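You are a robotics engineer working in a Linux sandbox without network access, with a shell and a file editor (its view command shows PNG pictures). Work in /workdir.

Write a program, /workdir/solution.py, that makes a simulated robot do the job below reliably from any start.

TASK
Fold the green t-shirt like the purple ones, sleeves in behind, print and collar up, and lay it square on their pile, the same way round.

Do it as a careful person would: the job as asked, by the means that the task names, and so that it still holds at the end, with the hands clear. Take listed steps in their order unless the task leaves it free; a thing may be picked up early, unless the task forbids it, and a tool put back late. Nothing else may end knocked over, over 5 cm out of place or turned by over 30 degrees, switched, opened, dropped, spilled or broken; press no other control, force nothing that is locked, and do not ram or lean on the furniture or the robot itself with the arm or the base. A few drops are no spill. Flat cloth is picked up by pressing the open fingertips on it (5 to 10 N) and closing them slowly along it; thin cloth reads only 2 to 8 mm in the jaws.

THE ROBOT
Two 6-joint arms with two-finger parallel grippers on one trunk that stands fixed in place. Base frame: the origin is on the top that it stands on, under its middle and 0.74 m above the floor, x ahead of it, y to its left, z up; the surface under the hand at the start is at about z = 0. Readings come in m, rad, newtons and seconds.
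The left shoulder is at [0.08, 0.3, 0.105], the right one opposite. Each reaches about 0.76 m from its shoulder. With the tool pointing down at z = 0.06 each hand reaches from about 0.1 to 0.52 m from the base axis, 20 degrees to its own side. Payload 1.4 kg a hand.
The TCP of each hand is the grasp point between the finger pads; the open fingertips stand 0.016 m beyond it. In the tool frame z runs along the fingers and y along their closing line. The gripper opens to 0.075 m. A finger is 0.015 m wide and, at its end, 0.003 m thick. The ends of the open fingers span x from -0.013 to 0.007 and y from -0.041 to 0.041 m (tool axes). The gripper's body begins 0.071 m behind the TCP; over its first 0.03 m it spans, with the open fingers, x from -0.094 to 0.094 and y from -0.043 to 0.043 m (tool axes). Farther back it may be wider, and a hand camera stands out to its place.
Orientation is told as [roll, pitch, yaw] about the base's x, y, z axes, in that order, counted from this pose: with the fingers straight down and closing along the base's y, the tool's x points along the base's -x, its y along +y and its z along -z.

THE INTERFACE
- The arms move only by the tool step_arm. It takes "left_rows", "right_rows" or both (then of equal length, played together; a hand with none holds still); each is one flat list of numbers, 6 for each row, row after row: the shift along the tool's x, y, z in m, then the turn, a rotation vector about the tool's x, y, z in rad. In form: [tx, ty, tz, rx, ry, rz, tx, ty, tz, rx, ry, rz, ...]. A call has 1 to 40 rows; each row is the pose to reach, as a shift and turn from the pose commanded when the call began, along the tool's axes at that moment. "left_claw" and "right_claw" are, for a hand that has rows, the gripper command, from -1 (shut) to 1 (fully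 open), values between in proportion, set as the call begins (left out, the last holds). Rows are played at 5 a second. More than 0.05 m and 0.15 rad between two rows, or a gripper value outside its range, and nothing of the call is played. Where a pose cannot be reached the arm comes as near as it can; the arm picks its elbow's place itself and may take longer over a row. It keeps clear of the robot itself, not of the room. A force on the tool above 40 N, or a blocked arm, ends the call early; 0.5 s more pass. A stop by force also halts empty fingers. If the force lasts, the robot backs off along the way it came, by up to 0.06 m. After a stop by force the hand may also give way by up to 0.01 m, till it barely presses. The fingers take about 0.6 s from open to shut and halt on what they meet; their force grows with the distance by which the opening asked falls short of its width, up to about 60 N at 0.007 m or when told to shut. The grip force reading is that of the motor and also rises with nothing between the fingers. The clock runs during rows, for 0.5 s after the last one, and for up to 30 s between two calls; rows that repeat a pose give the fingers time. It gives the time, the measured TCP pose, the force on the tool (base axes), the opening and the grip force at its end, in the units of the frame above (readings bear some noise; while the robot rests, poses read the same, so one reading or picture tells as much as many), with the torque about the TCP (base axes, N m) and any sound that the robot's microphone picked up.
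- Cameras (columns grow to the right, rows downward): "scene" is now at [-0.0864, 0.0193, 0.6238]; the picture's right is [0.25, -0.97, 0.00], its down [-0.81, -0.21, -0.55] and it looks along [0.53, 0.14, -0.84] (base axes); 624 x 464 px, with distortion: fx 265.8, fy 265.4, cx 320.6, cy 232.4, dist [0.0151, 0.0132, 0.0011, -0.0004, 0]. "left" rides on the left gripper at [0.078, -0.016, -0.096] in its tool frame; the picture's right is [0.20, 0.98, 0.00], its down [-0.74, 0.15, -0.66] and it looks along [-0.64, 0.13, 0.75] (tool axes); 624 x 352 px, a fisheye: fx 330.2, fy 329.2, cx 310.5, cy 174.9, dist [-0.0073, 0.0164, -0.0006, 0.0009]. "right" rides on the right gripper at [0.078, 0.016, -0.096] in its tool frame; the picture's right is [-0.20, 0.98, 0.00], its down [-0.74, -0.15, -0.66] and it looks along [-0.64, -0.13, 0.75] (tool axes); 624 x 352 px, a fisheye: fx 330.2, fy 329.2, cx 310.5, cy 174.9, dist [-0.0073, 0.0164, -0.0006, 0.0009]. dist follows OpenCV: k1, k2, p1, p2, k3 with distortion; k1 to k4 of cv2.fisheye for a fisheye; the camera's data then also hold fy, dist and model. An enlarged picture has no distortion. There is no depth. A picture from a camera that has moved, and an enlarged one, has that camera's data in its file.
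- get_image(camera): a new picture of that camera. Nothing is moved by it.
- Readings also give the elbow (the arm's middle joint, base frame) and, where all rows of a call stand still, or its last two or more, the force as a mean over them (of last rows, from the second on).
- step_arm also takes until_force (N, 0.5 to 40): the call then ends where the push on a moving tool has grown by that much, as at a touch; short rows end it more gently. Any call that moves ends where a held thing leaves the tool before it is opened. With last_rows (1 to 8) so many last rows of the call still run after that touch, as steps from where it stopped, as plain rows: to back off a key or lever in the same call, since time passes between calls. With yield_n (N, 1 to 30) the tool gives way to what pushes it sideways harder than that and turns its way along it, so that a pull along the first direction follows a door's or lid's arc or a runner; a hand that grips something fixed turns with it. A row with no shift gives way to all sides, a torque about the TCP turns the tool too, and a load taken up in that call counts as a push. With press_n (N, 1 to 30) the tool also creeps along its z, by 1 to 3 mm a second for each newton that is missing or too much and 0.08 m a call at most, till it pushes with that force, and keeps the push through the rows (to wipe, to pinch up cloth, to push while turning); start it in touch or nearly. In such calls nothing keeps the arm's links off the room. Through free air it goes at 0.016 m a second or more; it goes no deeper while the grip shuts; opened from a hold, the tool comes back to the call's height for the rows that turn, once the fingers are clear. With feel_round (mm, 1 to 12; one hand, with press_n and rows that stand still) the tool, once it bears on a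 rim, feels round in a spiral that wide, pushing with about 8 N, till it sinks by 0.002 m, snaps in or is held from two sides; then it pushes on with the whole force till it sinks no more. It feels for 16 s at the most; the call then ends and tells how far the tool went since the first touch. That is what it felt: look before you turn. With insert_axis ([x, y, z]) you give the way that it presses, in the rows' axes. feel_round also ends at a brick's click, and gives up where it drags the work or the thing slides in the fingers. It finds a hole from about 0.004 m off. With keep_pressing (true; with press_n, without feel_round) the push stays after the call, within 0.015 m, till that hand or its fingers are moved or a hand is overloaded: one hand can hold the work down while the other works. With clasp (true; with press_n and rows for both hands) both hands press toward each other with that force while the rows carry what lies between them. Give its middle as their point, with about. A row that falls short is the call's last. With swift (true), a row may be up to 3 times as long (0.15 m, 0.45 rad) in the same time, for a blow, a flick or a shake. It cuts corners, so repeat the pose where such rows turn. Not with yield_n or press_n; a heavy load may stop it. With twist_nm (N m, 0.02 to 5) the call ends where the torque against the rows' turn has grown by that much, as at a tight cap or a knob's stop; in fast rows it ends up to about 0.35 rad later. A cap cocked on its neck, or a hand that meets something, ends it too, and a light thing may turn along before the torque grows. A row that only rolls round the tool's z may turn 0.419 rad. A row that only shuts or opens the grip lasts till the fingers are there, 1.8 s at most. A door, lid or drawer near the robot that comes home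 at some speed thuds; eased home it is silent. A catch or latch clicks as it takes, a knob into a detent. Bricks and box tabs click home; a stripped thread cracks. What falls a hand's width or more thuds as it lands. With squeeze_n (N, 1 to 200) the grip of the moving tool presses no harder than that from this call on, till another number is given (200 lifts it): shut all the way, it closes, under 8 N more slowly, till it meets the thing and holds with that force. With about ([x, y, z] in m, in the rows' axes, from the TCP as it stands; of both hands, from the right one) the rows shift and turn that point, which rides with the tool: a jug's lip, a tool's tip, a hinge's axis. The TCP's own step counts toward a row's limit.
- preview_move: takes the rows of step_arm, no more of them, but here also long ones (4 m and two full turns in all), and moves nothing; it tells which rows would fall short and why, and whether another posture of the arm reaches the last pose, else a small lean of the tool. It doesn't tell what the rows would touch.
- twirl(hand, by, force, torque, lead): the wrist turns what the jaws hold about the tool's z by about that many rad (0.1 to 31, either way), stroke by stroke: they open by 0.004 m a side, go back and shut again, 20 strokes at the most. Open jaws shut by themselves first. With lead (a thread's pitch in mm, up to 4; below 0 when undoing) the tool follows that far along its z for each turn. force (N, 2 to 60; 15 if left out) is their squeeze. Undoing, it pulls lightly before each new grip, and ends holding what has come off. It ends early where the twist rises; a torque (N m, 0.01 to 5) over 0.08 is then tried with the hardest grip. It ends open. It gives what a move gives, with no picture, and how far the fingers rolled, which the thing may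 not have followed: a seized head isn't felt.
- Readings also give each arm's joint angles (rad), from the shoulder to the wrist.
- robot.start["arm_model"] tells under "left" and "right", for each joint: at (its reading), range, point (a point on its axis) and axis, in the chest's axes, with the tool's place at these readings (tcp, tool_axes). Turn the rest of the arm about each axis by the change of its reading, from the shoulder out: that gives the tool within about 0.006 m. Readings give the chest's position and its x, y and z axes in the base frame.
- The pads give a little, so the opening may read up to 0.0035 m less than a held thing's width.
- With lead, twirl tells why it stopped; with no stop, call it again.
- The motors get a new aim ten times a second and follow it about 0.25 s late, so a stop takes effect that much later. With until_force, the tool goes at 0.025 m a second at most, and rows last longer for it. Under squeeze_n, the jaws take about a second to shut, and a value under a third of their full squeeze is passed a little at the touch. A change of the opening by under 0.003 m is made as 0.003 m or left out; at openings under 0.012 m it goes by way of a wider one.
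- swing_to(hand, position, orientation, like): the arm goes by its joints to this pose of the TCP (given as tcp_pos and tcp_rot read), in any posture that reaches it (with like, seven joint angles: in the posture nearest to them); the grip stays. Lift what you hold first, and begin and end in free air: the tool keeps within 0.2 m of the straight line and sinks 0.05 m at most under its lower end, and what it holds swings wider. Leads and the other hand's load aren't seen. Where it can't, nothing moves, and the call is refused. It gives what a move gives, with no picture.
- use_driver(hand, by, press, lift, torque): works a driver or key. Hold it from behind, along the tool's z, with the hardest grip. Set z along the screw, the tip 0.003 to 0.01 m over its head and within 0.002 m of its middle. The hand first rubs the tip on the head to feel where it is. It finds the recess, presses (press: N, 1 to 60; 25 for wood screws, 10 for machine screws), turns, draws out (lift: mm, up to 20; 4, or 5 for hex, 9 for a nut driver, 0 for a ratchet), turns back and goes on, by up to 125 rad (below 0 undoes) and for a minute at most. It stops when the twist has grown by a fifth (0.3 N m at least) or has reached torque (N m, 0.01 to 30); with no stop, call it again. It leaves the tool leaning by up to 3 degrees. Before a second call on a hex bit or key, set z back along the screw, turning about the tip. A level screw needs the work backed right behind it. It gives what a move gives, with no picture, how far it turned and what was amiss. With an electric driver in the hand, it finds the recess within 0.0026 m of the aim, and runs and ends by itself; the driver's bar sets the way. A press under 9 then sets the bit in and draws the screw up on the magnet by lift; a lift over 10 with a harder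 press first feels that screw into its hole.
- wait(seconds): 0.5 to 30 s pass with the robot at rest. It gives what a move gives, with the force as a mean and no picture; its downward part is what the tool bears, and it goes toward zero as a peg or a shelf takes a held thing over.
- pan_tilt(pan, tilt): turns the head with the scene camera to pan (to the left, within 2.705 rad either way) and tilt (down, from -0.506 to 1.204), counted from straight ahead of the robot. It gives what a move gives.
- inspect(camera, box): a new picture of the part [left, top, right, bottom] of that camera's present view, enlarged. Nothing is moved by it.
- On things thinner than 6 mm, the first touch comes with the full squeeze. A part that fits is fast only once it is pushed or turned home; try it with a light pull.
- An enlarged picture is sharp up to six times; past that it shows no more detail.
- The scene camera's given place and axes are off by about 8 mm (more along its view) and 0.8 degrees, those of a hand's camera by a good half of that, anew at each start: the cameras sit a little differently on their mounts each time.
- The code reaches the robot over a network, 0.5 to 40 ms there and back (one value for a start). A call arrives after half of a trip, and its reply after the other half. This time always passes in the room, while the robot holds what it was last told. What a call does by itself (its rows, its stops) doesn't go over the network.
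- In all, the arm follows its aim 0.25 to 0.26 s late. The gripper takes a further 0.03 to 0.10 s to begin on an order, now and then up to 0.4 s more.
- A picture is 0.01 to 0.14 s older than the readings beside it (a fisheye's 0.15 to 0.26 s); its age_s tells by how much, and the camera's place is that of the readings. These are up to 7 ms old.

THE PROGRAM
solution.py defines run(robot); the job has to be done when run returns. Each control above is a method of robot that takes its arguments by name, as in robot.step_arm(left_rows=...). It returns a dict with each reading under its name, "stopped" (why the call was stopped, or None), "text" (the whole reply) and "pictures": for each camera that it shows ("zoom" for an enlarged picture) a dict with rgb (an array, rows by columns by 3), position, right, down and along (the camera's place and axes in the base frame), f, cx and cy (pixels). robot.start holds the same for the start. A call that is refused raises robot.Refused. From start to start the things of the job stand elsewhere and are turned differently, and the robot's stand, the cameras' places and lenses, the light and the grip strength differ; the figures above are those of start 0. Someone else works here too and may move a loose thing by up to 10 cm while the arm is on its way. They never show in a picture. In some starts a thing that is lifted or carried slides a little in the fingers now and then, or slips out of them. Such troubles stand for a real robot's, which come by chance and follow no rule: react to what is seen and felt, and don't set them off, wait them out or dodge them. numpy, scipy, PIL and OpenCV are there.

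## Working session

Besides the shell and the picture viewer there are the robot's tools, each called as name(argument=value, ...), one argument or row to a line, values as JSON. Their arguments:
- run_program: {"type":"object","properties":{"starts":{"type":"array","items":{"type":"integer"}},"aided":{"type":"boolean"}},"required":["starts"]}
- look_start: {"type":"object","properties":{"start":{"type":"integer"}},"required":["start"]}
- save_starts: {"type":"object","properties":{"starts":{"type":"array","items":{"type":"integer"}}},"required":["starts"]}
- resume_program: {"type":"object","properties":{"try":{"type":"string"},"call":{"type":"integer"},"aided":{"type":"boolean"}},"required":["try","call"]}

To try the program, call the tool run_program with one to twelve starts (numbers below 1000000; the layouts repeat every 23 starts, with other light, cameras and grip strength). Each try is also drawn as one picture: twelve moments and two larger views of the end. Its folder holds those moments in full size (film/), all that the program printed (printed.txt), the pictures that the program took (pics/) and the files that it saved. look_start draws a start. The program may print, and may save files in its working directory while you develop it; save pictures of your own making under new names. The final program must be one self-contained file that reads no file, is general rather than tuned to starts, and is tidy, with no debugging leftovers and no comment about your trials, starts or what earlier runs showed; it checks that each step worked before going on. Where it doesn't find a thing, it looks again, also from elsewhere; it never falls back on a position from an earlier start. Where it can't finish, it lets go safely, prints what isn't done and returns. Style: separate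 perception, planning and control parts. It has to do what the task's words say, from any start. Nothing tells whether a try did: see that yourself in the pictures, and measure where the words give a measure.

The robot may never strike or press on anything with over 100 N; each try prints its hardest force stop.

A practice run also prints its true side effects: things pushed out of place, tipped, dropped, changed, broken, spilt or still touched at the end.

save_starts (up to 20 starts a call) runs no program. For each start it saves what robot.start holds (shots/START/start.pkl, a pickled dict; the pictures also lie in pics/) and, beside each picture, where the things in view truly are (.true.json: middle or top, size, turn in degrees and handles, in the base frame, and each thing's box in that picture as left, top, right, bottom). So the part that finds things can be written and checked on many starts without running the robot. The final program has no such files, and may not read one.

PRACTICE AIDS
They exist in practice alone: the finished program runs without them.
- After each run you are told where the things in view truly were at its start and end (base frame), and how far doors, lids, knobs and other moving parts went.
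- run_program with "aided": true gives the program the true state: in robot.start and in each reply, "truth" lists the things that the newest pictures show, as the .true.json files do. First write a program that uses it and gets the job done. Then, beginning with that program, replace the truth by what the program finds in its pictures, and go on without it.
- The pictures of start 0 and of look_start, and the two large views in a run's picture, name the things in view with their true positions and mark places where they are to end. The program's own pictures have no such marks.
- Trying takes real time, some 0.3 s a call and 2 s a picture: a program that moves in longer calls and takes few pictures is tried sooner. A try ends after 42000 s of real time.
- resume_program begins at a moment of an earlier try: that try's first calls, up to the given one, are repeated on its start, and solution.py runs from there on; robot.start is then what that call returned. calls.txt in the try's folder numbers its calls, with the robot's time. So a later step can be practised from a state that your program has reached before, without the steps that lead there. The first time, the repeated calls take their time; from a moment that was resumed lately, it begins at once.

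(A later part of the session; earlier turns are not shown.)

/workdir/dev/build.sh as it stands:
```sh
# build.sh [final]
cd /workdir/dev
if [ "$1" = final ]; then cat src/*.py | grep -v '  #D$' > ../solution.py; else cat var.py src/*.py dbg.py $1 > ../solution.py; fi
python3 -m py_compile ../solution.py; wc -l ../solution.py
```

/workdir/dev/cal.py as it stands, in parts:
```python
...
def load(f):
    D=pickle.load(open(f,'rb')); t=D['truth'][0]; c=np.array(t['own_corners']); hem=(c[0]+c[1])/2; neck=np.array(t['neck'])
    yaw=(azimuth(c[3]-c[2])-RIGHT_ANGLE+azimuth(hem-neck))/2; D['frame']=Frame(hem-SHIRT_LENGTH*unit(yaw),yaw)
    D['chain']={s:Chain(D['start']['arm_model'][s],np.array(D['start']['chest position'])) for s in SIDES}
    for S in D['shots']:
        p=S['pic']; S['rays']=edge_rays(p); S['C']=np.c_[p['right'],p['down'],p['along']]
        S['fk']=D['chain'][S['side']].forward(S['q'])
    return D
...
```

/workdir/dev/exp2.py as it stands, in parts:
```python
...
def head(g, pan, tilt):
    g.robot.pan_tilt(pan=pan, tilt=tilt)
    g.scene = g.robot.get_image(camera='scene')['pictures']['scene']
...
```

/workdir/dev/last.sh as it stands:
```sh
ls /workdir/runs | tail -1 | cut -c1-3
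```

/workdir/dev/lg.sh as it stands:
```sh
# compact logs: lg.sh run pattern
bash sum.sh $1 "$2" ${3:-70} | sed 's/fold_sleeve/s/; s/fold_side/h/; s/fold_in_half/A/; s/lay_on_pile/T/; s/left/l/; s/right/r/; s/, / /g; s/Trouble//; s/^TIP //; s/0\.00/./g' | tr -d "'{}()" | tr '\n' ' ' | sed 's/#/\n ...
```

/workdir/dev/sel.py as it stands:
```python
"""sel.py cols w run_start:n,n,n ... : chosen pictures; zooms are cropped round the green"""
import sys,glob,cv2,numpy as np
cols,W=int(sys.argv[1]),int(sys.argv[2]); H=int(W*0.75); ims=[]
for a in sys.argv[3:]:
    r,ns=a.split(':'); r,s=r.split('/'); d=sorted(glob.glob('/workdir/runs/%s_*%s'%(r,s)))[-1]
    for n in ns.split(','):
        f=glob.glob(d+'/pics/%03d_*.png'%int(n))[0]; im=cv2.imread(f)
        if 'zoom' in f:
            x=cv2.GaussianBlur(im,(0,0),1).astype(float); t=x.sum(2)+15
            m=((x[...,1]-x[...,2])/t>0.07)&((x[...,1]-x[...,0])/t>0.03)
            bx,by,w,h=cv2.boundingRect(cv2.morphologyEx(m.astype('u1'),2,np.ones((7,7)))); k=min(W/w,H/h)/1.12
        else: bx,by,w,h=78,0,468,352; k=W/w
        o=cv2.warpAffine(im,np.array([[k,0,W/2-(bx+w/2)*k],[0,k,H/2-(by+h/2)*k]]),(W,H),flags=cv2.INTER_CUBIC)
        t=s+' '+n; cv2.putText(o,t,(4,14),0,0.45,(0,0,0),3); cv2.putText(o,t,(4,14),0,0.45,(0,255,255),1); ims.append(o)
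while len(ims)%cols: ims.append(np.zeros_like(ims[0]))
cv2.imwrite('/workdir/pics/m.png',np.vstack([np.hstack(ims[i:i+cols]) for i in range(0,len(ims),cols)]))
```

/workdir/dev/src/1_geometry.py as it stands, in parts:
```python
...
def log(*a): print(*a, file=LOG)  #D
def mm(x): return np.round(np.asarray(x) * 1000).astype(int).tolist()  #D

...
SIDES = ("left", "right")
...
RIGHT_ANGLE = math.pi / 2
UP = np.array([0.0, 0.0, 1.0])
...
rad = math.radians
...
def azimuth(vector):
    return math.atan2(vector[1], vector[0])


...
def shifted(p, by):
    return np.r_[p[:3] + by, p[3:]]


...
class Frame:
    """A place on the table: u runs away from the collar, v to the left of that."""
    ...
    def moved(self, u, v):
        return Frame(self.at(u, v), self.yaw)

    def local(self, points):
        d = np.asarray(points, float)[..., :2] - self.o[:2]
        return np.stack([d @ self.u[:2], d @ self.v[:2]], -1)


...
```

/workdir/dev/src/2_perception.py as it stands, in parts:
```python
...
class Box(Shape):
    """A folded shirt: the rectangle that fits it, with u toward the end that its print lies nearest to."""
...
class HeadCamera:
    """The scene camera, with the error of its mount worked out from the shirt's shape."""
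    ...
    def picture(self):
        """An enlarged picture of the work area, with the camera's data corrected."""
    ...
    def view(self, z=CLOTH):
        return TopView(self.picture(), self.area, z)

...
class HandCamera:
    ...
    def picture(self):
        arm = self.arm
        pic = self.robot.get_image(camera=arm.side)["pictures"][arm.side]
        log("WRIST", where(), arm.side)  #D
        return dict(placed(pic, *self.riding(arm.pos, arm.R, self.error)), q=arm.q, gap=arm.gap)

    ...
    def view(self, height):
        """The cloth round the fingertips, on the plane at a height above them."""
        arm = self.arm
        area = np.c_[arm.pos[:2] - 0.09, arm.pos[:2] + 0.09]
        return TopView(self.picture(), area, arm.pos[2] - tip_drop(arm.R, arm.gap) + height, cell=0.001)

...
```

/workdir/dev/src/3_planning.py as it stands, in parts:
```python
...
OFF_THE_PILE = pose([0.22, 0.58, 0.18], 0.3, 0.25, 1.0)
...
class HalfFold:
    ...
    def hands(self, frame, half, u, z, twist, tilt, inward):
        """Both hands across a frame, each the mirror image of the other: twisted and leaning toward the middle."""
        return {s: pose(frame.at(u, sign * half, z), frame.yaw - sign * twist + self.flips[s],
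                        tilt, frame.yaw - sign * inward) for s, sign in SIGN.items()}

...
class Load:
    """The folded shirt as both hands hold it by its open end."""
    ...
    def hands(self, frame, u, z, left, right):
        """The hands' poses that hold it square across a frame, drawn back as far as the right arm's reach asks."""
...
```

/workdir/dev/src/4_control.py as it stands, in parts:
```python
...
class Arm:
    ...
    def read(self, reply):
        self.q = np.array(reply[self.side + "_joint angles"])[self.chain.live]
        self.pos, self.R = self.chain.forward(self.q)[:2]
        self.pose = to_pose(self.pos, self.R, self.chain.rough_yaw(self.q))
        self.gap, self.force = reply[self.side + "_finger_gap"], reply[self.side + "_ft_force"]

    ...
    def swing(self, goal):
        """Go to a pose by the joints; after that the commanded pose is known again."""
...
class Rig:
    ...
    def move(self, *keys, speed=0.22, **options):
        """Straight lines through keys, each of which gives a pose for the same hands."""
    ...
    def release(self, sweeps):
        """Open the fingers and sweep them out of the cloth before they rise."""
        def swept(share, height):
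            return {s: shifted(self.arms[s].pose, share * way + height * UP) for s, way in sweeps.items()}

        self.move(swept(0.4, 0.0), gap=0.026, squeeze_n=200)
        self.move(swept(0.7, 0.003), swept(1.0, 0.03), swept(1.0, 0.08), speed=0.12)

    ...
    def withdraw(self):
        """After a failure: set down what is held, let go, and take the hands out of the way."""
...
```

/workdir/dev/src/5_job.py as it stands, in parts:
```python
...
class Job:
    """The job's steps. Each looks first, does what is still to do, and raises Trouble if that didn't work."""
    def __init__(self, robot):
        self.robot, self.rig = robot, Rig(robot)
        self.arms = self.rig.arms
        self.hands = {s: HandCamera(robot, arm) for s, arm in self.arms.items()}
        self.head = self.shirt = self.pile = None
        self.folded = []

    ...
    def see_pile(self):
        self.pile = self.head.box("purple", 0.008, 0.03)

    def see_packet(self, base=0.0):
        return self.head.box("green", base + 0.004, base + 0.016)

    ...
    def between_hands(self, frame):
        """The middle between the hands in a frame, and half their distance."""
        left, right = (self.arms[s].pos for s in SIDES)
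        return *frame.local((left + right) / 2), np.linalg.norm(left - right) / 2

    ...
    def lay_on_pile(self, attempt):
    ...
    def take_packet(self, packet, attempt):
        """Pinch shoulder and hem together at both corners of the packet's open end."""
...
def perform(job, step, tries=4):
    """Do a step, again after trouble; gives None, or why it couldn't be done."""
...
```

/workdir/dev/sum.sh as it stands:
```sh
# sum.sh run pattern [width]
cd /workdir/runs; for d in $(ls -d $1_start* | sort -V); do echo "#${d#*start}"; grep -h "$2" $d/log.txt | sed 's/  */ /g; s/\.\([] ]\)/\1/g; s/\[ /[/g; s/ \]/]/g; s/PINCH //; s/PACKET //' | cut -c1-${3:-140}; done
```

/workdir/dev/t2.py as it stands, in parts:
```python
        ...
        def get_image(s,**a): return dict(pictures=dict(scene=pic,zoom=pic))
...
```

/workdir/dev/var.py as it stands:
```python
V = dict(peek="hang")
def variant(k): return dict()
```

```bash
cd /workdir/dev; cat res.py; grep "^EYE\|^ERRS\|^BOX purple" ../runs/070_start2004/log.txt | cut -c1-420 | tail -8; grep -n -B8 -A12 "^FAIL" ../runs/070_start2007/log.txt | cut -c1-170
```

```text
def run(robot):
    import pickle
    now = robot.start; lines = open("/workdir/runs/%s/log.txt" % RES).read().split("\n")
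    robot.start = pickle.load(open("/workdir/shots/%s/start.pkl" % RES.split("start")[1], "rb"))
    job = Job(robot)
    try:
        ten = int(RES.split("start")[1]) % 23 == 10
        if ten: job.rig.parks["right"] = ASIDE["right"]
        S = [l for l in lines if l.startswith("SHIRT")][-1]; job.shirt = Frame(np.array(eval(S[6:S.index("]") + 1])) / 1000, rad(float(S[S.index("]") + 1:].split()[0])))
        for s, (a, c) in eval([l for l in lines if l.startswith("ERRS")][-1][5:]).items():
            job.arms[s].chain.error, job.hands[s].error = np.array(a), np.array(c)
            job.arms[s].swing(shifted(job.rig.parks[s], 0.02 * UP))
        job.head = HeadCamera(robot, -0.45 if ten else 0.1); job.head.area = np.array([(0.03, 0.76), (-0.73, 0.3)] if ten else [(0.0, 0.7), (-0.35, 0.65)])
        job.head.error = np.array(eval([l for l in lines if l.startswith("EYE")][-1][4:])); job.see_pile()
        for _, step in job.steps()[FROM:]:
            if perform(job, step): break
    except Exception as e: log(traceback.format_exc()); print("ERR", repr(e)[:120])
EYE [-0.00018, 4e-05, 0.01069, 0.00135, -0.00366, -2e-05]
ERRS {'left': ([0.01792, 0.00103, 0.00044, -0.00613, 0.03515, -0.04595, 0.01321, -0.00493, 0.00182], [0.00189, 0.00412, -0.00207, -0.01058, -0.00149, -0.00078]), 'right': ([0.00677, -0.00244, -0.00053, 0.02448, 0.00576, -0.07183, 0.01923, -0.00337, -0.00132], [0.00162, -0.00386, 0.00173, -0.00936, 0.00424, 0.00188])}
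BOX purple [444, 359] yaw -9.6 [233, 207] out 9 logo [51, 1]
BOX purple [444, 359] yaw -9.7 [233, 207] out 9 logo [51, 1]
BOX purple [444, 359] yaw -9.6 [233, 207] out 9 logo [51, 1]
BOX purple [444, 359] yaw -9.6 [233, 207] out 9 logo [51, 1]
BOX purple [444, 359] yaw -9.6 [233, 207] out 9 logo [51, 1]
BOX purple [444, 359] yaw -9.5 [234, 207] out 9 logo [51, 1]
73-  fold_flap land t=85.9  | l [569, 148, 8] F [16.7, -3.7, 3.1] gap 0.0350
74-  fold_flap land t=86.9  | l [570, 148, 7] F [15.7, -3.4, 4.5] gap 0.0350
75-  fold_flap land t=88.2  | l [569, 149, 5] F [-2.7, 1.0, 8.3] gap 0.0350
76-WRIST fold_flap left
77-TIP fold_flap left [1, -3] [4, 7] z 0
78-  fold_flap shut t=89.6  | l [565, 140, 6] F [10.4, -2.4, 14.5] gap 0.0013
79-PINCH fold_flap [0.0013] moved [10]
80-  fold_flap fold_flap t=91.9 stopped in row 6 (left hand): the held thing left the tool; the commanded pose is now the measured one | l [558, 122, 48] F [-0.6, -0.4, -
81:FAIL 0 Trouble('stopped in row 6 (left hand): the held thing left the tool; the commanded pose is now the measured one')
82-  withdraw set_down t=92.7  | l [558, 122, 49] F [-0.9, 0.6, 0.3] gap 0.0000
83-  withdraw let_go t=93.8  | l [558, 122, 49] F [-3.3, 0.9, -1.8] gap 0.0350 | r [329, -381, 118] F [0.8, 0.0, -0.1] gap 0.0352
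84-  withdraw rise t=95.1  | l [561, 121, 127] F [0.5, 0.4, -2.9] gap 0.0350 | r [336, -383, 130] F [-5.1, 1.4, -5.9] gap 0.0352
85-LOOK fold_flap own [[585, 144, 2], [528, -93, 15], [155, -249, 1], [226, 292, 2]] neck [0.092, 0.035, 0.002] top 0.022 open 0.99 centre [0.314, 0.006, 0.003] size None
86-SHIRT [91, 42, 0] -7.6
87-orient left [566, 144, 5] yaw -23 skew 0.00 tilt 0.40
88-  fold_flap travel t=101.0  | l [561, 144, 51] F [0.9, 0.4, 3.1] gap 0.0380
89-  fold_flap land t=102.1  | l [563, 146, 16] F [19.5, -4.4, 1.6] gap 0.0380
90-  fold_flap land t=102.9  | l [564, 146, 7] F [18.6, -3.9, 2.0] gap 0.0380
91-  fold_flap land t=103.7  | l [564, 146, 7] F [16.3, -2.9, 5.5] gap 0.0380
92-  fold_flap land t=105.0  | l [563, 147, 5] F [4.6, -1.5, 10.3] gap 0.0380
93-WRIST fold_flap left
```

```bash
cd /workdir/dev; cat > res2.py <<'EOF'
def run(robot):
    import pickle, json
    now = robot.start; lines = open("/workdir/runs/070_start2004/log.txt").read().split("\n")
    robot.start = pickle.load(open("/workdir/shots/2004/start.pkl", "rb"))
    job = Job(robot)
    try:
        for s, (a, c) in eval([l for l in lines if l.startswith("ERRS")][-1][5:]).items():
            job.arms[s].chain.error, job.hands[s].error = np.array(a), np.array(c)
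            job.arms[s].read(now); job.arms[s].sent = job.arms[s].q
        job.head = HeadCamera.__new__(HeadCamera); job.head.robot = robot; job.head.whole = robot.get_image(camera="scene")["pictures"]["scene"]
        job.head.area = np.array([(0.0, 0.7), (-0.35, 0.65)])
        job.head.error = np.array(eval([l for l in lines if l.startswith("EYE")][-1][4:]))
        l, r = (job.arms[s].pos for s in SIDES); f = Frame((l + r) / 2, azimuth(l - r) - RIGHT_ANGLE)
        job.rig.move({s: shifted(a.pose, -0.02 * f.u + (0.022 - a.pos[2] - 0.006) * UP) for s, a in job.arms.items()}, speed=0.1)
        job.rig.release({s: -0.035 * f.u for s in SIDES})
        job.rig.withdraw(); job.see_pile()
        steps = job.steps()
        for step in (lambda attempt: job.lay_on_pile(attempt + 1), job.pat_smooth, job.check_result):
            if perform(job, step, 3): break
    except Exception as e: log(traceback.format_exc()); print("ERR", repr(e)[:120])
EOF
bash build.sh res2.py
```

```text
1465 ../solution.py
```

save_starts(
  starts=[2004],
)

```text
shots/2004: start.pkl, pics/000_scene.true.json, pics/000_right.true.json, pics/000_left.true.json
```

resume_program(
  try="069_start2004",
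  call=182,
  aided=true,
)

```text
start 2004: the program ran to its end; ended at 339 s after 85 calls; force stops 0; side effects: none; picture: runs/072_start2004/film.png
truly, at the start (base frame, m): green t-shirt middle [0.299, 0.016, 0.002], its own corners (two of the hem, then the upper outer ends) [[0.581, 0.161, 0.002], [0.531, -0.2, 0.003], [0.136, -0.238, 0.003], [0.211, 0.306, 0.003]], the middle of its top edge [0.077, 0.047, 0.002], 100% lying open; folded purple t-shirt middle [0.432, 0.361, 0.031], turned 83.0 degrees; folded purple t-shirt middle [0.425, 0.356, 0.01], turned 80.0 degrees
truly, at the end (base frame, m): green t-shirt middle [0.442, 0.353, 0.053], its own corners (two of the hem, then the upper outer ends) [[0.34, 0.336, 0.05], [0.361, 0.395, 0.05], [0.421, 0.332, 0.047], [0.473, 0.32, 0.047]], the middle of its top edge [0.325, 0.376, 0.047], 29% lying open; folded purple t-shirt middle [0.431, 0.36, 0.031], turned 82.0 degrees; folded purple t-shirt middle [0.424, 0.355, 0.01], turned 80.0 degrees
```

```bash
cd /workdir/dev; bash lg.sh 071 "^RESULT\|^DRAPED\|^FAIL\|^BOX\|^LIFTED\|^HEMV\|^PINCH\|^TIP" 120; ls ../runs/071*/pics/*.png | sed 's#.*/##' | tr '\n' ' '
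```

```text
ls: cannot access '071_start*': No such file or directory
ls: cannot access '../runs/071*/pics/*.png': No such file or directory
```

```bash
cd /workdir/dev; bash lg.sh 072 "^RESULT\|^DRAPED\|^FAIL\|^BOX\|^LIFTED\|^HEMV\|^PINCH\|^TIP" 120; echo; ls ../runs/072*/pics/*.png | sed 's#.*/##' | tr '\n' ' '; python3 fin.py 4 330 '072#1,5,-2,-1'; tail -5 ../solution.py | cut -c1-100
```

```text
#2004 BOX purple [444 359] yaw -9.5 [233 207] out 8 logo [52 0] BOX green [315 -9] yaw -2.3 [227 213] out 7 logo [47 9] BOX green [315 -10] yaw -2.3 [227 214] out 7 logo [47 9] BOX green [315 -9] yaw -2.3 [227 213] out 7 logo [47 9] BOX purple [444 359] yaw -9.5 [233 207] out 8 logo [51 1] HEMV r 93 107 <lambda> r [1 -6] [4 -2] z 0 <lambda> [.64] moved [23] HEMV l 83 113 <lambda> l [-8 -8] [-4 -12] z 2 <lambda> l [-7 -9] [2 -3] z 3 <lambda> [.49] moved [26] LIFTED 50 DRAPED [118 105 114 213] BOX green [449 357] yaw -8.4 [233 217] out 13 logo [35 11] BOX green [448 354] yaw -9.4 [231 216] out 11 logo [36 8] RESULT [4 -5] 0.2 [231 216] off 10 out 11 

212_scene.png 220_zoom.png 221_zoom.png 222_zoom.png 223_zoom.png 224_zoom.png 225_zoom.png 232_right.png 243_left.png 249_left.png 255_zoom.png 256_zoom.png 259_zoom.png 263_zoom.png 269_zoom.png 297_zoom.png 300_left.png 301_left.png         job.rig.withdraw(); job.see_pile()
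        steps = job.steps()
        for step in (lambda attempt: job.lay_on_pile(attempt + 1), job.pat_smooth, job.check_result)
            if perform(job, step, 3): break
    except Exception as e: log(traceback.format_exc()); print("ERR", repr(e)[:120])
```

View /workdir/pics/m.png

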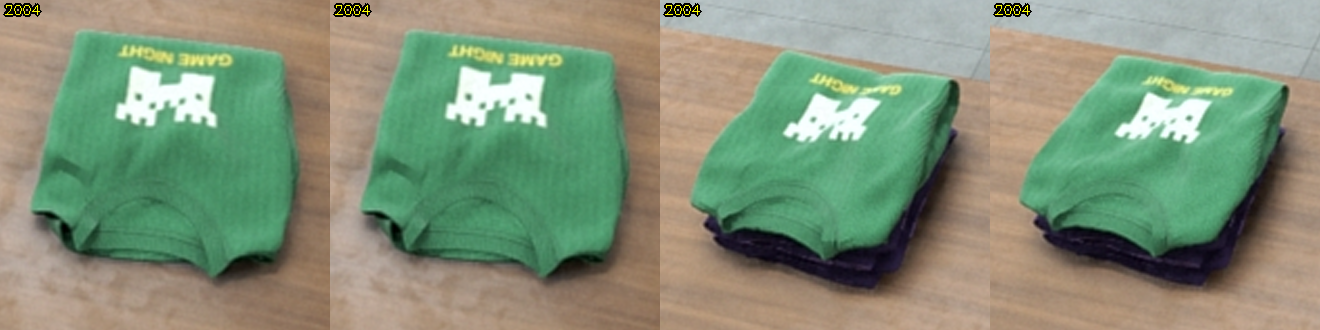

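```bash
cd /workdir/dev; bash build.sh final; awk 'length>120 {print FNR": "length}' ../solution.py; grep -n " log(\|truth\|open(\|#D" ../solution.py; md5sum ../solution.py; cp ../solution.py old/final073.py; cp -r src old/src073; diff old/final069.py ../solution.py
```

```text
1371 ../solution.py
b33b584839189efac5c2df98a996ef0e  ../solution.py
1200c1200
<         """Stroke cloth that still stands up along a side over toward the middle."""
---
>         """Nudge cloth that bulges out along a side back to the fold line."""
1210c1210
<                                         for v in (bulge + 0.035, 0.04)))
---
>                                         for v in (bulge + 0.035, FOLD_LINE - 0.012)))
1275c1275
<         self.hoist(packet, load)
---
>         self.hoist(packet, load, attempt)
1290c1290
<             grasp.turn = pitched(packet, s, corner, Load.PITCH, 0.15)[3:]
---
>             grasp.turn = pitched(packet, s, corner, Load.PITCH + 0.03 * attempt, 0.15)[3:]
1295c1295
<     def hoist(self, packet, load):
---
>     def hoist(self, packet, load, attempt):
1301c1301
<         hem_missed = np.percentile(packet.local(green)[:, 0], 0.3) < 0.028 - packet.length / 2
---
>         hem_missed = np.percentile(packet.local(green)[:, 0], 0.3) < 0.037 - 0.004 * attempt - packet.length / 2
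```

run_program(
  starts=[2013,2014,2015,2016,2017,2018,2019,2020,2021,2022,2023],
  aided=false,
)

```text
start 2013: the program ran to its end; ended at 314 s after 239 calls; force stops 0; side effects: none; picture: runs/073_start2013/film.png
truly, at the start (base frame, m): green t-shirt middle [0.311, -0.006, 0.002], its own corners (two of the hem, then the upper outer ends) [[0.564, 0.186, 0.002], [0.577, -0.179, 0.003], [0.193, -0.284, 0.003], [0.174, 0.265, 0.003]], the middle of its top edge [0.087, -0.013, 0.002], 100% lying open; folded purple t-shirt middle [0.402, 0.392, 0.031], turned 112.0 degrees; folded purple t-shirt middle [0.399, 0.384, 0.01], turned 109.0 degrees
truly, at the end (base frame, m): green t-shirt middle [0.414, 0.392, 0.053], its own corners (two of the hem, then the upper outer ends) [[0.347, 0.335, 0.05], [0.319, 0.387, 0.05], [0.404, 0.438, 0.046], [0.471, 0.387, 0.047]], the middle of its top edge [0.302, 0.349, 0.048], 28% lying open; folded purple t-shirt middle [0.401, 0.391, 0.031], turned 112.0 degrees; folded purple t-shirt middle [0.398, 0.384, 0.01], turned 109.0 degrees
The green shirt lies folded on the pile.

start 2014: the program ran to its end; ended at 291 s after 229 calls; force stops 0; side effects: none; picture: runs/073_start2014/film.png
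truly, at the start (base frame, m): green t-shirt middle [0.308, 0.03, 0.002], its own corners (two of the hem, then the upper outer ends) [[0.578, 0.198, 0.002], [0.557, -0.167, 0.003], [0.166, -0.237, 0.003], [0.197, 0.311, 0.003]], the middle of its top edge [0.084, 0.043, 0.002], 100% lying open; folded purple t-shirt middle [0.431, 0.39, 0.031], turned 88.0 degrees; folded purple t-shirt middle [0.425, 0.384, 0.01], turned 86.0 degrees
truly, at the end (base frame, m): green t-shirt middle [0.434, 0.389, 0.053], its own corners (two of the hem, then the upper outer ends) [[0.335, 0.359, 0.053], [0.343, 0.443, 0.05], [0.404, 0.343, 0.064], [0.477, 0.365, 0.052]], the middle of its top edge [0.315, 0.38, 0.044], 27% lying open; folded purple t-shirt middle [0.43, 0.389, 0.031], turned 88.0 degrees; folded purple t-shirt middle [0.424, 0.383, 0.01], turned 86.0 degrees
The green shirt lies folded on the pile.

start 2015: the program ran to its end; ended at 297 s after 245 calls; force stops 0; side effects: none; picture: runs/073_start2015/film.png
truly, at the start (base frame, m): green t-shirt middle [0.299, -0.026, 0.002], its own corners (two of the hem, then the upper outer ends) [[0.553, 0.164, 0.002], [0.564, -0.201, 0.003], [0.18, -0.304, 0.003], [0.164, 0.245, 0.003]], the middle of its top edge [0.075, -0.033, 0.002], 100% lying open; folded purple t-shirt middle [0.387, 0.357, 0.031], turned 102.0 degrees; folded purple t-shirt middle [0.383, 0.35, 0.01], turned 99.0 degrees
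truly, at the end (base frame, m): green t-shirt middle [0.397, 0.355, 0.053], its own corners (two of the hem, then the upper outer ends) [[0.311, 0.306, 0.051], [0.292, 0.375, 0.05], [0.382, 0.315, 0.061], [0.445, 0.327, 0.047]], the middle of its top edge [0.279, 0.33, 0.045], 28% lying open; folded purple t-shirt middle [0.387, 0.357, 0.031], turned 102.0 degrees; folded purple t-shirt middle [0.383, 0.349, 0.01], turned 99.0 degrees
The green shirt lies folded on the pile.

start 2016: the program ran to its end; ended at 295 s after 230 calls; force stops 0; side effects: none; picture: runs/073_start2016/film.png
truly, at the start (base frame, m): green t-shirt middle [0.317, 0.042, 0.002], its own corners (two of the hem, then the upper outer ends) [[0.59, 0.204, 0.002], [0.562, -0.16, 0.003], [0.169, -0.222, 0.003], [0.211, 0.326, 0.003]], the middle of its top edge [0.094, 0.059, 0.002], 100% lying open; folded purple t-shirt middle [0.465, 0.418, 0.031], turned 78.0 degrees; folded purple t-shirt middle [0.458, 0.413, 0.01], turned 75.0 degrees
truly, at the end (base frame, m): green t-shirt middle [0.455, 0.415, 0.054], its own corners (two of the hem, then the upper outer ends) [[0.352, 0.426, 0.055], [0.391, 0.488, 0.054], [0.441, 0.387, 0.061], [0.496, 0.381, 0.047]], the middle of its top edge [0.346, 0.439, 0.057], 27% lying open; folded purple t-shirt middle [0.462, 0.417, 0.031], turned 78.0 degrees; folded purple t-shirt middle [0.456, 0.412, 0.01], turned 75.0 degrees
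Not done: square it on the pile (its corners lie up to 3.0 cm off the pile's, and cloth sticks out by 1.1 cm).

start 2017: the program ran to its end; ended at 289 s after 221 calls; force stops 0; side effects: none; picture: runs/073_start2017/film.png
truly, at the start (base frame, m): green t-shirt middle [0.317, 0.002, 0.002], its own corners (two of the hem, then the upper outer ends) [[0.586, 0.171, 0.002], [0.567, -0.193, 0.003], [0.176, -0.265, 0.003], [0.205, 0.283, 0.003]], the middle of its top edge [0.094, 0.014, 0.002], 100% lying open; folded purple t-shirt middle [0.467, 0.372, 0.031], turned 82.0 degrees; folded purple t-shirt middle [0.46, 0.367, 0.01], turned 80.0 degrees
truly, at the end (base frame, m): green t-shirt middle [0.477, 0.372, 0.053], its own corners (two of the hem, then the upper outer ends) [[0.384, 0.348, 0.05], [0.381, 0.435, 0.05], [0.452, 0.334, 0.061], [0.51, 0.339, 0.051]], the middle of its top edge [0.356, 0.386, 0.048], 28% lying open; folded purple t-shirt middle [0.466, 0.372, 0.031], turned 82.0 degrees; folded purple t-shirt middle [0.46, 0.366, 0.01], turned 79.0 degrees
The green shirt lies folded on the pile.

start 2018: the program ran to its end; ended at 280 s after 219 calls; force stops 0; side effects: none; picture: runs/073_start2018/film.png
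truly, at the start (base frame, m): green t-shirt middle [0.316, -0.007, 0.002], its own corners (two of the hem, then the upper outer ends) [[0.558, 0.199, 0.002], [0.592, -0.164, 0.003], [0.216, -0.292, 0.003], [0.164, 0.255, 0.003]], the middle of its top edge [0.093, -0.028, 0.002], 100% lying open; folded purple t-shirt middle [0.415, 0.347, 0.031], turned 90.0 degrees; folded purple t-shirt middle [0.409, 0.341, 0.01], turned 87.0 degrees
truly, at the end (base frame, m): green t-shirt middle [0.423, 0.341, 0.053], its own corners (two of the hem, then the upper outer ends) [[0.327, 0.311, 0.052], [0.33, 0.373, 0.053], [0.395, 0.301, 0.061], [0.458, 0.325, 0.056]], the middle of its top edge [0.305, 0.346, 0.044], 28% lying open; folded purple t-shirt middle [0.415, 0.347, 0.031], turned 90.0 degrees; folded purple t-shirt middle [0.409, 0.341, 0.01], turned 87.0 degrees
The green shirt lies folded on the pile.

start 2019: the program ran to its end; ended at 289 s after 227 calls; force stops 0; side effects: none; picture: runs/073_start2019/film.png
truly, at the start (base frame, m): green t-shirt middle [0.31, 0.05, 0.002], its own corners (two of the hem, then the upper outer ends) [[0.587, 0.204, 0.002], [0.549, -0.159, 0.003], [0.155, -0.21, 0.003], [0.212, 0.336, 0.003]], the middle of its top edge [0.087, 0.073, 0.002], 100% lying open; folded purple t-shirt middle [0.392, 0.434, 0.031], turned 90.0 degrees; folded purple t-shirt middle [0.387, 0.427, 0.01], turned 88.0 degrees
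truly, at the end (base frame, m): green t-shirt middle [0.406, 0.435, 0.053], its own corners (two of the hem, then the upper outer ends) [[0.302, 0.421, 0.05], [0.321, 0.472, 0.05], [0.393, 0.399, 0.061], [0.449, 0.413, 0.046]], the middle of its top edge [0.291, 0.441, 0.049], 27% lying open; folded purple t-shirt middle [0.391, 0.433, 0.031], turned 90.0 degrees; folded purple t-shirt middle [0.386, 0.427, 0.01], turned 88.0 degrees
The green shirt lies folded on the pile.

start 2020: the program ran to its end; ended at 306 s after 245 calls; force stops 0; side effects: none; picture: runs/073_start2020/film.png
truly, at the start (base frame, m): green t-shirt middle [0.311, -0.022, 0.002], its own corners (two of the hem, then the upper outer ends) [[0.581, 0.146, 0.002], [0.561, -0.219, 0.003], [0.169, -0.289, 0.003], [0.199, 0.259, 0.003]], the middle of its top edge [0.088, -0.01, 0.002], 100% lying open; folded purple t-shirt middle [0.456, 0.347, 0.031], turned 79.0 degrees; folded purple t-shirt middle [0.45, 0.342, 0.01], turned 76.0 degrees
truly, at the end (base frame, m): green t-shirt middle [0.469, 0.347, 0.053], its own corners (two of the hem, then the upper outer ends) [[0.363, 0.341, 0.051], [0.385, 0.395, 0.052], [0.461, 0.313, 0.058], [0.512, 0.296, 0.055]], the middle of its top edge [0.349, 0.366, 0.052], 27% lying open; folded purple t-shirt middle [0.455, 0.346, 0.031], turned 79.0 degrees; folded purple t-shirt middle [0.449, 0.341, 0.01], turned 76.0 degrees
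The green shirt lies folded on the pile.

start 2021: the program ran to its end; ended at 306 s after 230 calls; force stops 0; side effects: none; picture: runs/073_start2021/film.png
truly, at the start (base frame, m): green t-shirt middle [0.31, 0.035, 0.002], its own corners (two of the hem, then the upper outer ends) [[0.59, 0.184, 0.002], [0.545, -0.178, 0.003], [0.15, -0.221, 0.003], [0.218, 0.323, 0.003]], the middle of its top edge [0.088, 0.063, 0.002], 100% lying open; folded purple t-shirt middle [0.431, 0.41, 0.031], turned 80.0 degrees; folded purple t-shirt middle [0.424, 0.405, 0.01], turned 77.0 degrees
truly, at the end (base frame, m): green t-shirt middle [0.437, 0.411, 0.053], its own corners (two of the hem, then the upper outer ends) [[0.331, 0.407, 0.05], [0.353, 0.481, 0.05], [0.403, 0.38, 0.061], [0.461, 0.372, 0.046]], the middle of its top edge [0.323, 0.431, 0.049], 28% lying open; folded purple t-shirt middle [0.43, 0.409, 0.031], turned 80.0 degrees; folded purple t-shirt middle [0.423, 0.404, 0.01], turned 77.0 degrees
The green shirt lies folded on the pile.

start 2022: the program ran to its end; ended at 291 s after 232 calls; force stops 0; side effects: none; picture: runs/073_start2022/film.png
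truly, at the start (base frame, m): green t-shirt middle [0.302, -0.025, 0.002], its own corners (two of the hem, then the upper outer ends) [[0.56, 0.159, 0.002], [0.563, -0.206, 0.003], [0.177, -0.301, 0.003], [0.173, 0.248, 0.003]], the middle of its top edge [0.078, -0.027, 0.002], 100% lying open; folded purple t-shirt middle [0.416, 0.365, 0.031], turned 85.0 degrees; folded purple t-shirt middle [0.409, 0.36, 0.01], turned 82.0 degrees
truly, at the end (base frame, m): green t-shirt middle [0.423, 0.367, 0.053], its own corners (two of the hem, then the upper outer ends) [[0.343, 0.356, 0.05], [0.338, 0.432, 0.051], [0.394, 0.332, 0.051], [0.459, 0.329, 0.046]], the middle of its top edge [0.308, 0.388, 0.049], 28% lying open; folded purple t-shirt middle [0.415, 0.365, 0.031], turned 85.0 degrees; folded purple t-shirt middle [0.409, 0.359, 0.01], turned 82.0 degrees
The green shirt lies folded on the pile.

start 2023: the program ran to its end; ended at 315 s after 236 calls; force stops 0; side effects: none; picture: runs/073_start2023/film.png
truly, at the start (base frame, m): green t-shirt middle [0.322, 0.038, 0.002], its own corners (two of the hem, then the upper outer ends) [[0.576, 0.229, 0.002], [0.588, -0.136, 0.003], [0.204, -0.241, 0.003], [0.186, 0.308, 0.003]], the middle of its top edge [0.099, 0.03, 0.002], 100% lying open; folded purple t-shirt middle [0.407, 0.423, 0.031], turned 93.0 degrees; folded purple t-shirt middle [0.402, 0.417, 0.01], turned 91.0 degrees
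truly, at the end (base frame, m): green t-shirt middle [0.41, 0.427, 0.053], its own corners (two of the hem, then the upper outer ends) [[0.335, 0.397, 0.05], [0.284, 0.467, 0.05], [0.39, 0.426, 0.046], [0.455, 0.374, 0.046]], the middle of its top edge [0.291, 0.417, 0.049], 30% lying open; folded purple t-shirt middle [0.406, 0.423, 0.031], turned 93.0 degrees; folded purple t-shirt middle [0.401, 0.416, 0.01], turned 91.0 degrees
Not done: square it on the pile (its corners lie up to 2.7 cm off the pile's, and cloth sticks out by 1.6 cm).
```

```bash
cd /workdir/dev; R=$(bash last.sh); echo $R; python3 fin.py 4 310 $R; python3 x8.py $R
```

```text
073
073 2013 [233, 204] 14 [86, 98] 53 [59, 56, 55, 53, 52, 54, 53]
073 2014 [229, 200] 14 [100, 93] 53 [56, 54, 52, 53, 57, 61, 58]
073 2015 [227, 205] 9 [98, 94] 54 [60, 61, 60, 55, 52, 54, 58]
073 2016 [231, 203] 20 [100, 93] 55 [60, 55, 54, 59, 63, 66, 56]
073 2017 [225, 198] 11 [99, 92] 53 [58, 55, 53, 53, 55, 55, 51]
073 2018 [225, 207] 7 [87, 99] 54 [64, 65, 60, 54, 53, 58, 57]
073 2019 [229, 194] 14 [85, 84] 45 [62, 48, 46, 43, 46, 50, 54]
073 2020 [234, 204] 16 [92, 91] 57 [62, 58, 57, 57, 59, 62, 57]
073 2021 [230, 205] 10 [97, 91] 52 [57, 54, 52, 52, 56, 58, 55]
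073 2022 [235, 203] 17 [103, 92] 55 [61, 60, 56, 54, 54, 55, 56]
073 2023 [231, 215] 12 [94, 95] 39 [56, 47, 44, 39, 37, 40, 50]
```

View /workdir/pics/m.png

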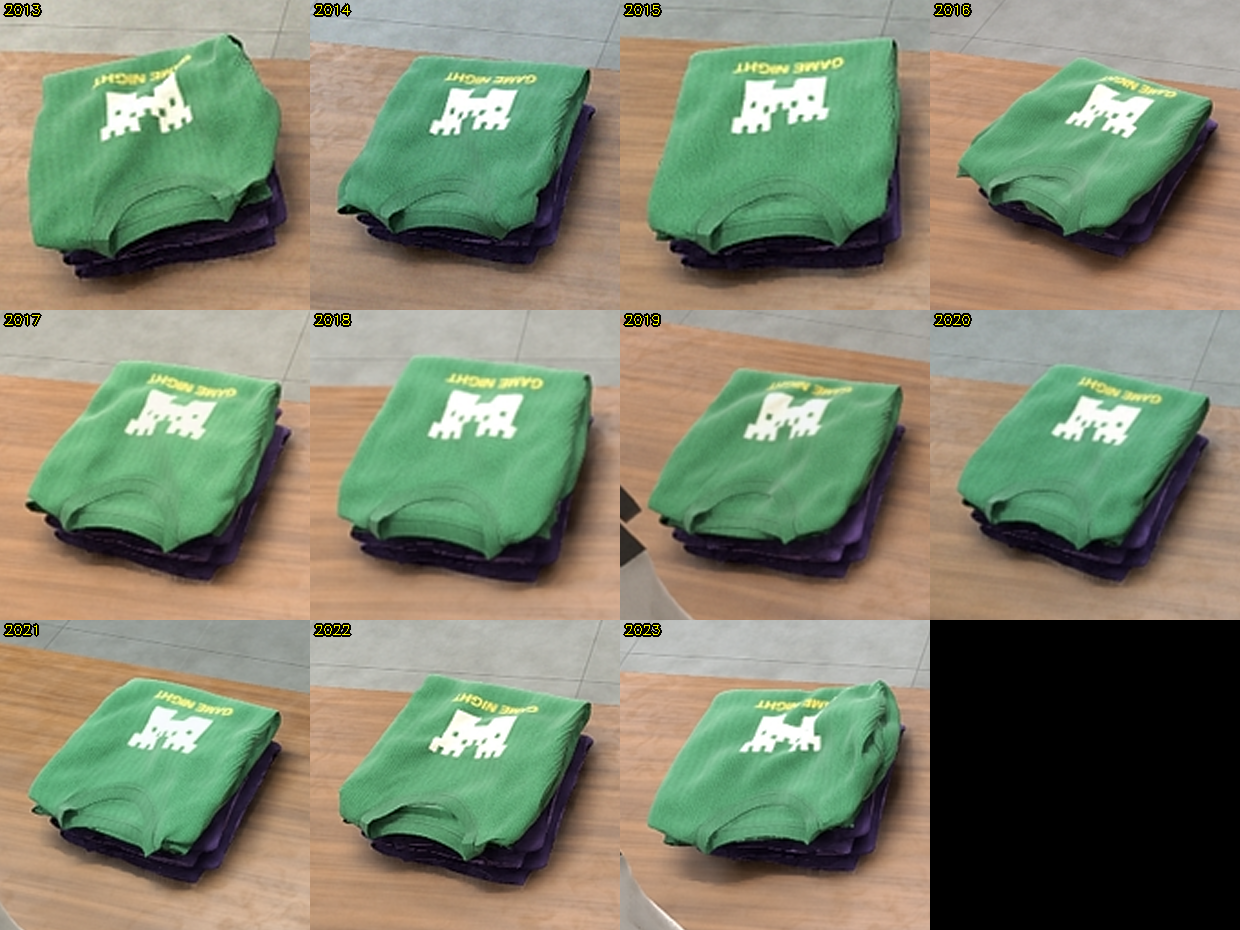

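```bash
cd /workdir/dev; for s in 2023 2016 2013; do ls ../runs/073_start$s/pics/*.png | sed 's#.*/##; s/.png//' | awk -F_ '$1>125' | sed 's/_zoom//' | tr '\n' ' '; echo; done
```

```text
129_left 136 137 138 139 140 141 151_left 152_right 157 163 164 175 186 187 188 189 195_right 207_left 212 213 220 226 231 238 266 
127_left 134 135 136 137 138 139 149_left 150_right 157_right 162 168 169 179 190 191 192 193 199_right 210_left 216 217 224 231 259 
131_left 138 139 140 141 142 143 153_left 154_right 161_left 166 172 173 183 194 195 196 197 203_right 215_left 220 221 228 234 239 245 273 
```

```bash
cd /workdir/dev; python3 sel.py 5 310 073/2023:141,163,189,212,220,226,231,238 073/2016:224,231 073/2013:197,228,234,239,245
```

```text
(no output)
```

View /workdir/pics/m.png

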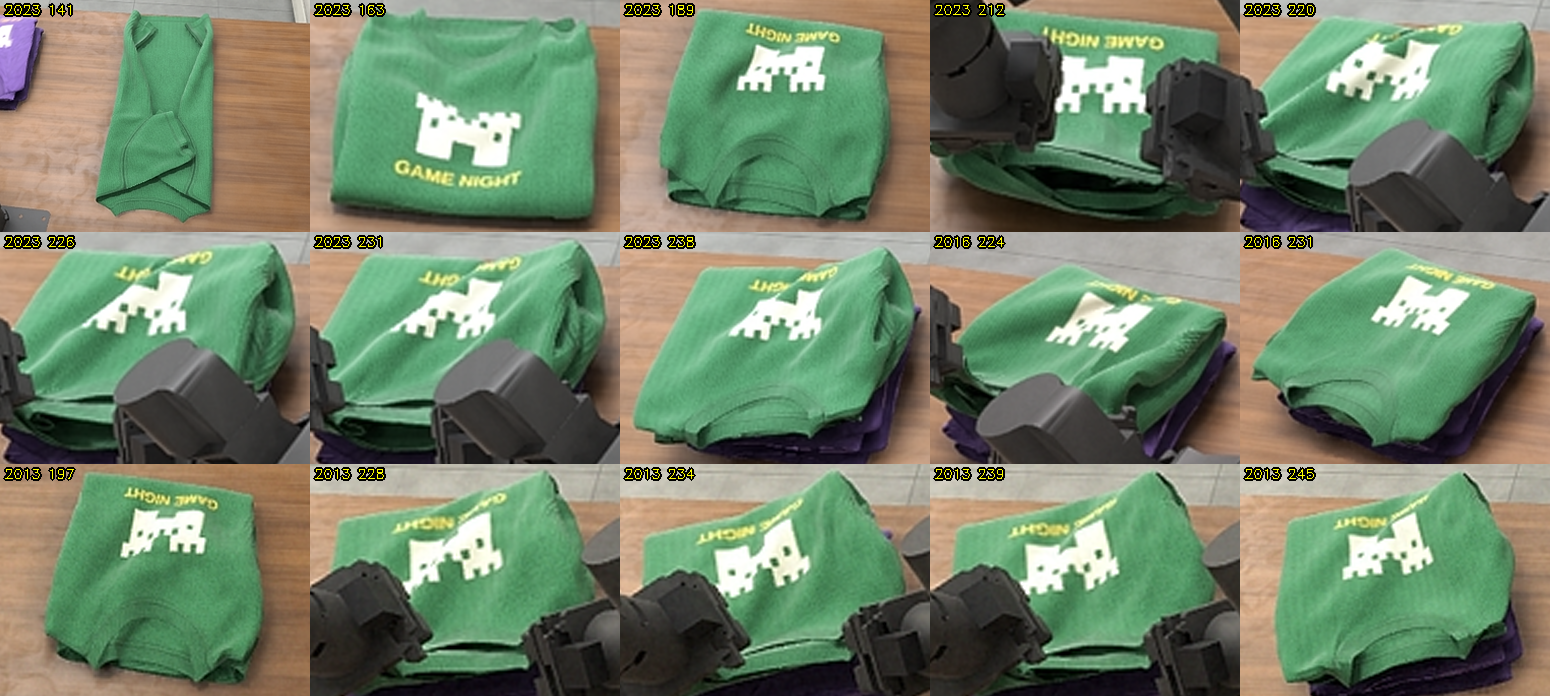

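```bash
cd /workdir/dev; cat > surv.py <<'EOF'

def run(robot):
    job = Job(robot); perform(job, job.survey)
EOF
bash build.sh surv.py; for d in ../runs/0[5-7]*_*; do [ -f $d/log.txt ] && grep -q ^LIFTED $d/log.txt && echo ${d:8} $(grep "^TIP lay\|^PINCH lay\|^LIFTED" $d/log.txt | sed 's/TIP lay_on_pile \(.\).* z/\1 z/; s/PINCH lay_on_pile//; s/moved//; s/0.00//' | tr -d '[]'); done | sed 's/_start/ /'; grep -n "inspect\|get_image" ../runs/073_start2023/calls.txt | tail -16 | awk '{printf "%s %s; ", $1,$4}'; echo; grep "inspect\|get_image" ../runs/073_start2016/calls.txt | tail -6 | awk '{printf "%s %s; ", $1,$4}'; echo;  grep "inspect\|get_image" ../runs/069_start2004/calls.txt | tail -14 | awk '{printf "%s %s; ", $1,$4}'
```

```text
1448 ../solution.py
050 1009 r z 0 5 20 l z 2 45 24 LIFTED 55
050 1013 r z 1 r z 1 48 21 l z 4 53 22 LIFTED 47
051 1015 r z 1 64 25 l z -1 48 21 LIFTED 62
051 1016 r z 2 6 21 l z 1 64 20 LIFTED 53
051 1018 r z 3 42 23 l z 1 62 22 LIFTED 63
051 1019 r z 1 64 20 l z 4 46 22 LIFTED 45
051 1020 r z 1 53 20 l z 4 45 26 LIFTED 54
051 1021 r z 4 63 20 l z 3 58 20 LIFTED 55
055 1023 r z 0 51 21 l z 2 45 20 LIFTED 51
055 1024 r z 1 48 20 l z 1 51 21 LIFTED 54
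055 1025 r z 3 r z 3 51 24 l z 2 75 28 LIFTED 62
055 1026 r z 1 51 21 l z -1 51 21 LIFTED 50
055 1027 r z 1 72 21 l z 2 61 22 LIFTED 54
055 1028 r z 2 52 18 l z 0 63 24 LIFTED 55
064 1022 r z 1 66 26 l z 5 r z 1 r z 0 42 27 r z 1 82 31 l z 6 l z 6 7 26 LIFTED 50
065 1026 r z 1 61 23 l z -1 38 18 LIFTED 51
065 1029 r z 0 84 18 l z 2 56 22 LIFTED 52
065 1045 r z 1 56 20 l z 2 43 21 LIFTED 53
065 1068 r z 1 87 19 l z 3 51 16 LIFTED 43
068 1030 r z 1 4 21 l z 1 57 26 LIFTED 53
068 1091 r z 1 58 28 l z 4 49 19 LIFTED 55
070 2004 r z 0 77 20 l z 2 41 19 LIFTED 51
070 2007 r z 4 85 21 l z 3 73 23 LIFTED 50
072 2004 LIFTED 50
140:140 inspect; 141:141 inspect; 150:150 inspect; 159:159 inspect; 160:160 inspect; 161:161 inspect; 162:162 inspect; 168:168 get_image; 178:178 get_image; 183:183 inspect; 184:184 inspect; 190:190 inspect; 195:195 inspect; 200:200 inspect; 206:206 inspect; 232:232 inspect; 
182 get_image; 187 inspect; 188 inspect; 194 inspect; 200 inspect; 226 inspect; 
150 inspect; 159 inspect; 160 inspect; 161 inspect; 162 inspect; 168 get_image; 178 get_image; 183 inspect; 184 inspect; 190 inspect; 195 inspect; 200 inspect; 205 inspect; 231 inspect; 
```

run_program(
  starts=[2016,2023],
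  aided=true,
)

```text
start 2016: the program ran to its end; ended at 61 s after 55 calls; force stops 0; side effects: none; picture: runs/074_start2016/film.png
truly, at the start (base frame, m): green t-shirt middle [0.317, 0.042, 0.002], its own corners (two of the hem, then the upper outer ends) [[0.59, 0.204, 0.002], [0.562, -0.16, 0.003], [0.169, -0.222, 0.003], [0.211, 0.326, 0.003]], the middle of its top edge [0.094, 0.059, 0.002], 100% lying open; folded purple t-shirt middle [0.465, 0.418, 0.031], turned 78.0 degrees; folded purple t-shirt middle [0.458, 0.413, 0.01], turned 75.0 degrees
truly, at the end (base frame, m): green t-shirt middle [0.317, 0.042, 0.002], its own corners (two of the hem, then the upper outer ends) [[0.59, 0.204, 0.002], [0.562, -0.16, 0.003], [0.169, -0.222, 0.003], [0.211, 0.326, 0.003]], the middle of its top edge [0.094, 0.059, 0.002], 100% lying open; folded purple t-shirt middle [0.465, 0.418, 0.031], turned 78.0 degrees; folded purple t-shirt middle [0.458, 0.413, 0.01], turned 75.0 degrees

start 2023: the program ran to its end; ended at 63 s after 55 calls; force stops 0; side effects: none; picture: runs/074_start2023/film.png
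truly, at the start (base frame, m): green t-shirt middle [0.322, 0.038, 0.002], its own corners (two of the hem, then the upper outer ends) [[0.576, 0.229, 0.002], [0.588, -0.136, 0.003], [0.204, -0.241, 0.003], [0.186, 0.308, 0.003]], the middle of its top edge [0.099, 0.03, 0.002], 100% lying open; folded purple t-shirt middle [0.407, 0.423, 0.031], turned 93.0 degrees; folded purple t-shirt middle [0.402, 0.417, 0.01], turned 91.0 degrees
truly, at the end (base frame, m): green t-shirt middle [0.322, 0.038, 0.002], its own corners (two of the hem, then the upper outer ends) [[0.576, 0.229, 0.002], [0.588, -0.136, 0.003], [0.204, -0.241, 0.003], [0.186, 0.308, 0.003]], the middle of its top edge [0.099, 0.03, 0.002], 100% lying open; folded purple t-shirt middle [0.407, 0.423, 0.031], turned 93.0 degrees; folded purple t-shirt middle [0.402, 0.417, 0.01], turned 91.0 degrees
```

save_starts(
  starts=[2016,2023],
)

```text
shots/2016: start.pkl, pics/000_scene.true.json, pics/000_right.true.json, pics/000_left.true.json
shots/2023: start.pkl, pics/000_scene.true.json, pics/000_right.true.json, pics/000_left.true.json
```

```bash
cd /workdir/dev; cat > res3.py <<'EOF'

CALS = {3: "070_start2004", 15: "074_start2016", 22: "074_start2023"}
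def run(robot):
    import pickle
    now = robot.start; RES = CALS[LAYOUT]; lines = open("/workdir/runs/%s/log.txt" % RES).read().split("\n")
    robot.start = pickle.load(open("/workdir/shots/%s/start.pkl" % RES.split("start")[1], "rb"))
    job = Job(robot)
    try:
        if ONPILE: job.rig.parks["left"] = OFF_THE_PILE
        for s, (a, c) in eval([l for l in lines if l.startswith("ERRS")][-1][5:]).items():
            job.arms[s].chain.error, job.hands[s].error = np.array(a), np.array(c)
            job.arms[s].swing(shifted(job.rig.parks[s], 0.02 * UP))
        job.head = HeadCamera.__new__(HeadCamera); job.head.robot = robot; job.head.whole = robot.get_image(camera="scene")["pictures"]["scene"]
        job.head.area = np.array([(0.0, 0.7), (-0.35, 0.65)])
        job.head.error = np.array(eval([l for l in lines if l.startswith("EYE")][-1][4:]))
        n = list(map(float, re.findall(r"-?[\d.]+", [l for l in lines if l.startswith("BOX purple")][-1])))
        p = job.pile = Box.__new__(Box); Frame.__init__(p, np.array(n[:2]) / 1000, rad(n[2])); p.length, p.width = p.size = np.array(n[3:5]) / 1000
        experiment(job)
    except Exception as e: log(traceback.format_exc()); print("ERR", repr(e)[:120])

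def lift_test(job):
    packet = job.see_packet(); job.take_packet(packet, 0)
    load = Load(job.arms["right"].chain, packet, *job.between_hands(packet))
    job.rig.move(load.hands(packet.moved(load.u, 0), 0.01, 0.06, (0.12, 0.25), (0.12, 0.5)), speed=0.12)
    u, v = packet.local(job.head.view().green).T
    print(mm([u[np.abs(v - a) < 0.005].min(initial=0.2) + packet.length / 2 for a in np.linspace(0.09, -0.09, 7)]), [a.gap for a in job.arms.values()])
    for h in job.hands.values(): h.picture()
EOF
cat > exp.py <<'EOF'
LAYOUT, ONPILE = 22, False
Load.PITCH = 0.12
experiment = lift_test
EOF
cat res3.py exp.py > tail.py; bash build.sh tail.py
```

```text
1475 ../solution.py
```

resume_program(
  try="073_start2023",
  call=159,
)

```text
start 2023: the program ran to its end; ended at 247 s after 40 calls; force stops 0; side effects: night tee is still touched; picture: runs/076_start2023/film.png
truly, at the start (base frame, m): green t-shirt middle [0.322, 0.038, 0.002], its own corners (two of the hem, then the upper outer ends) [[0.576, 0.229, 0.002], [0.588, -0.136, 0.003], [0.204, -0.241, 0.003], [0.186, 0.308, 0.003]], the middle of its top edge [0.099, 0.03, 0.002], 100% lying open; folded purple t-shirt middle [0.407, 0.423, 0.031], turned 93.0 degrees; folded purple t-shirt middle [0.402, 0.417, 0.01], turned 91.0 degrees
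truly, at the end (base frame, m): green t-shirt middle [0.327, -0.016, 0.023], its own corners (two of the hem, then the upper outer ends) [[0.249, -0.044, 0.062], [0.259, 0.029, 0.061], [0.297, -0.034, 0.011], [0.356, -0.024, 0.005]], the middle of its top edge [0.237, -0.017, 0.078], 25% lying open; folded purple t-shirt middle [0.402, 0.417, 0.01], turned 91.0 degrees; folded purple t-shirt middle [0.407, 0.423, 0.031], turned 93.0 degrees
[61, 54, 50, 48, 48, 49, 54] [0.0047, 0.0047]
```

```bash
cd /workdir/dev; sed -i 's/PITCH = 0.12/PITCH = 0.2/' exp.py; cat res3.py exp.py > tail.py; bash build.sh tail.py
```

```text
1475 ../solution.py
```

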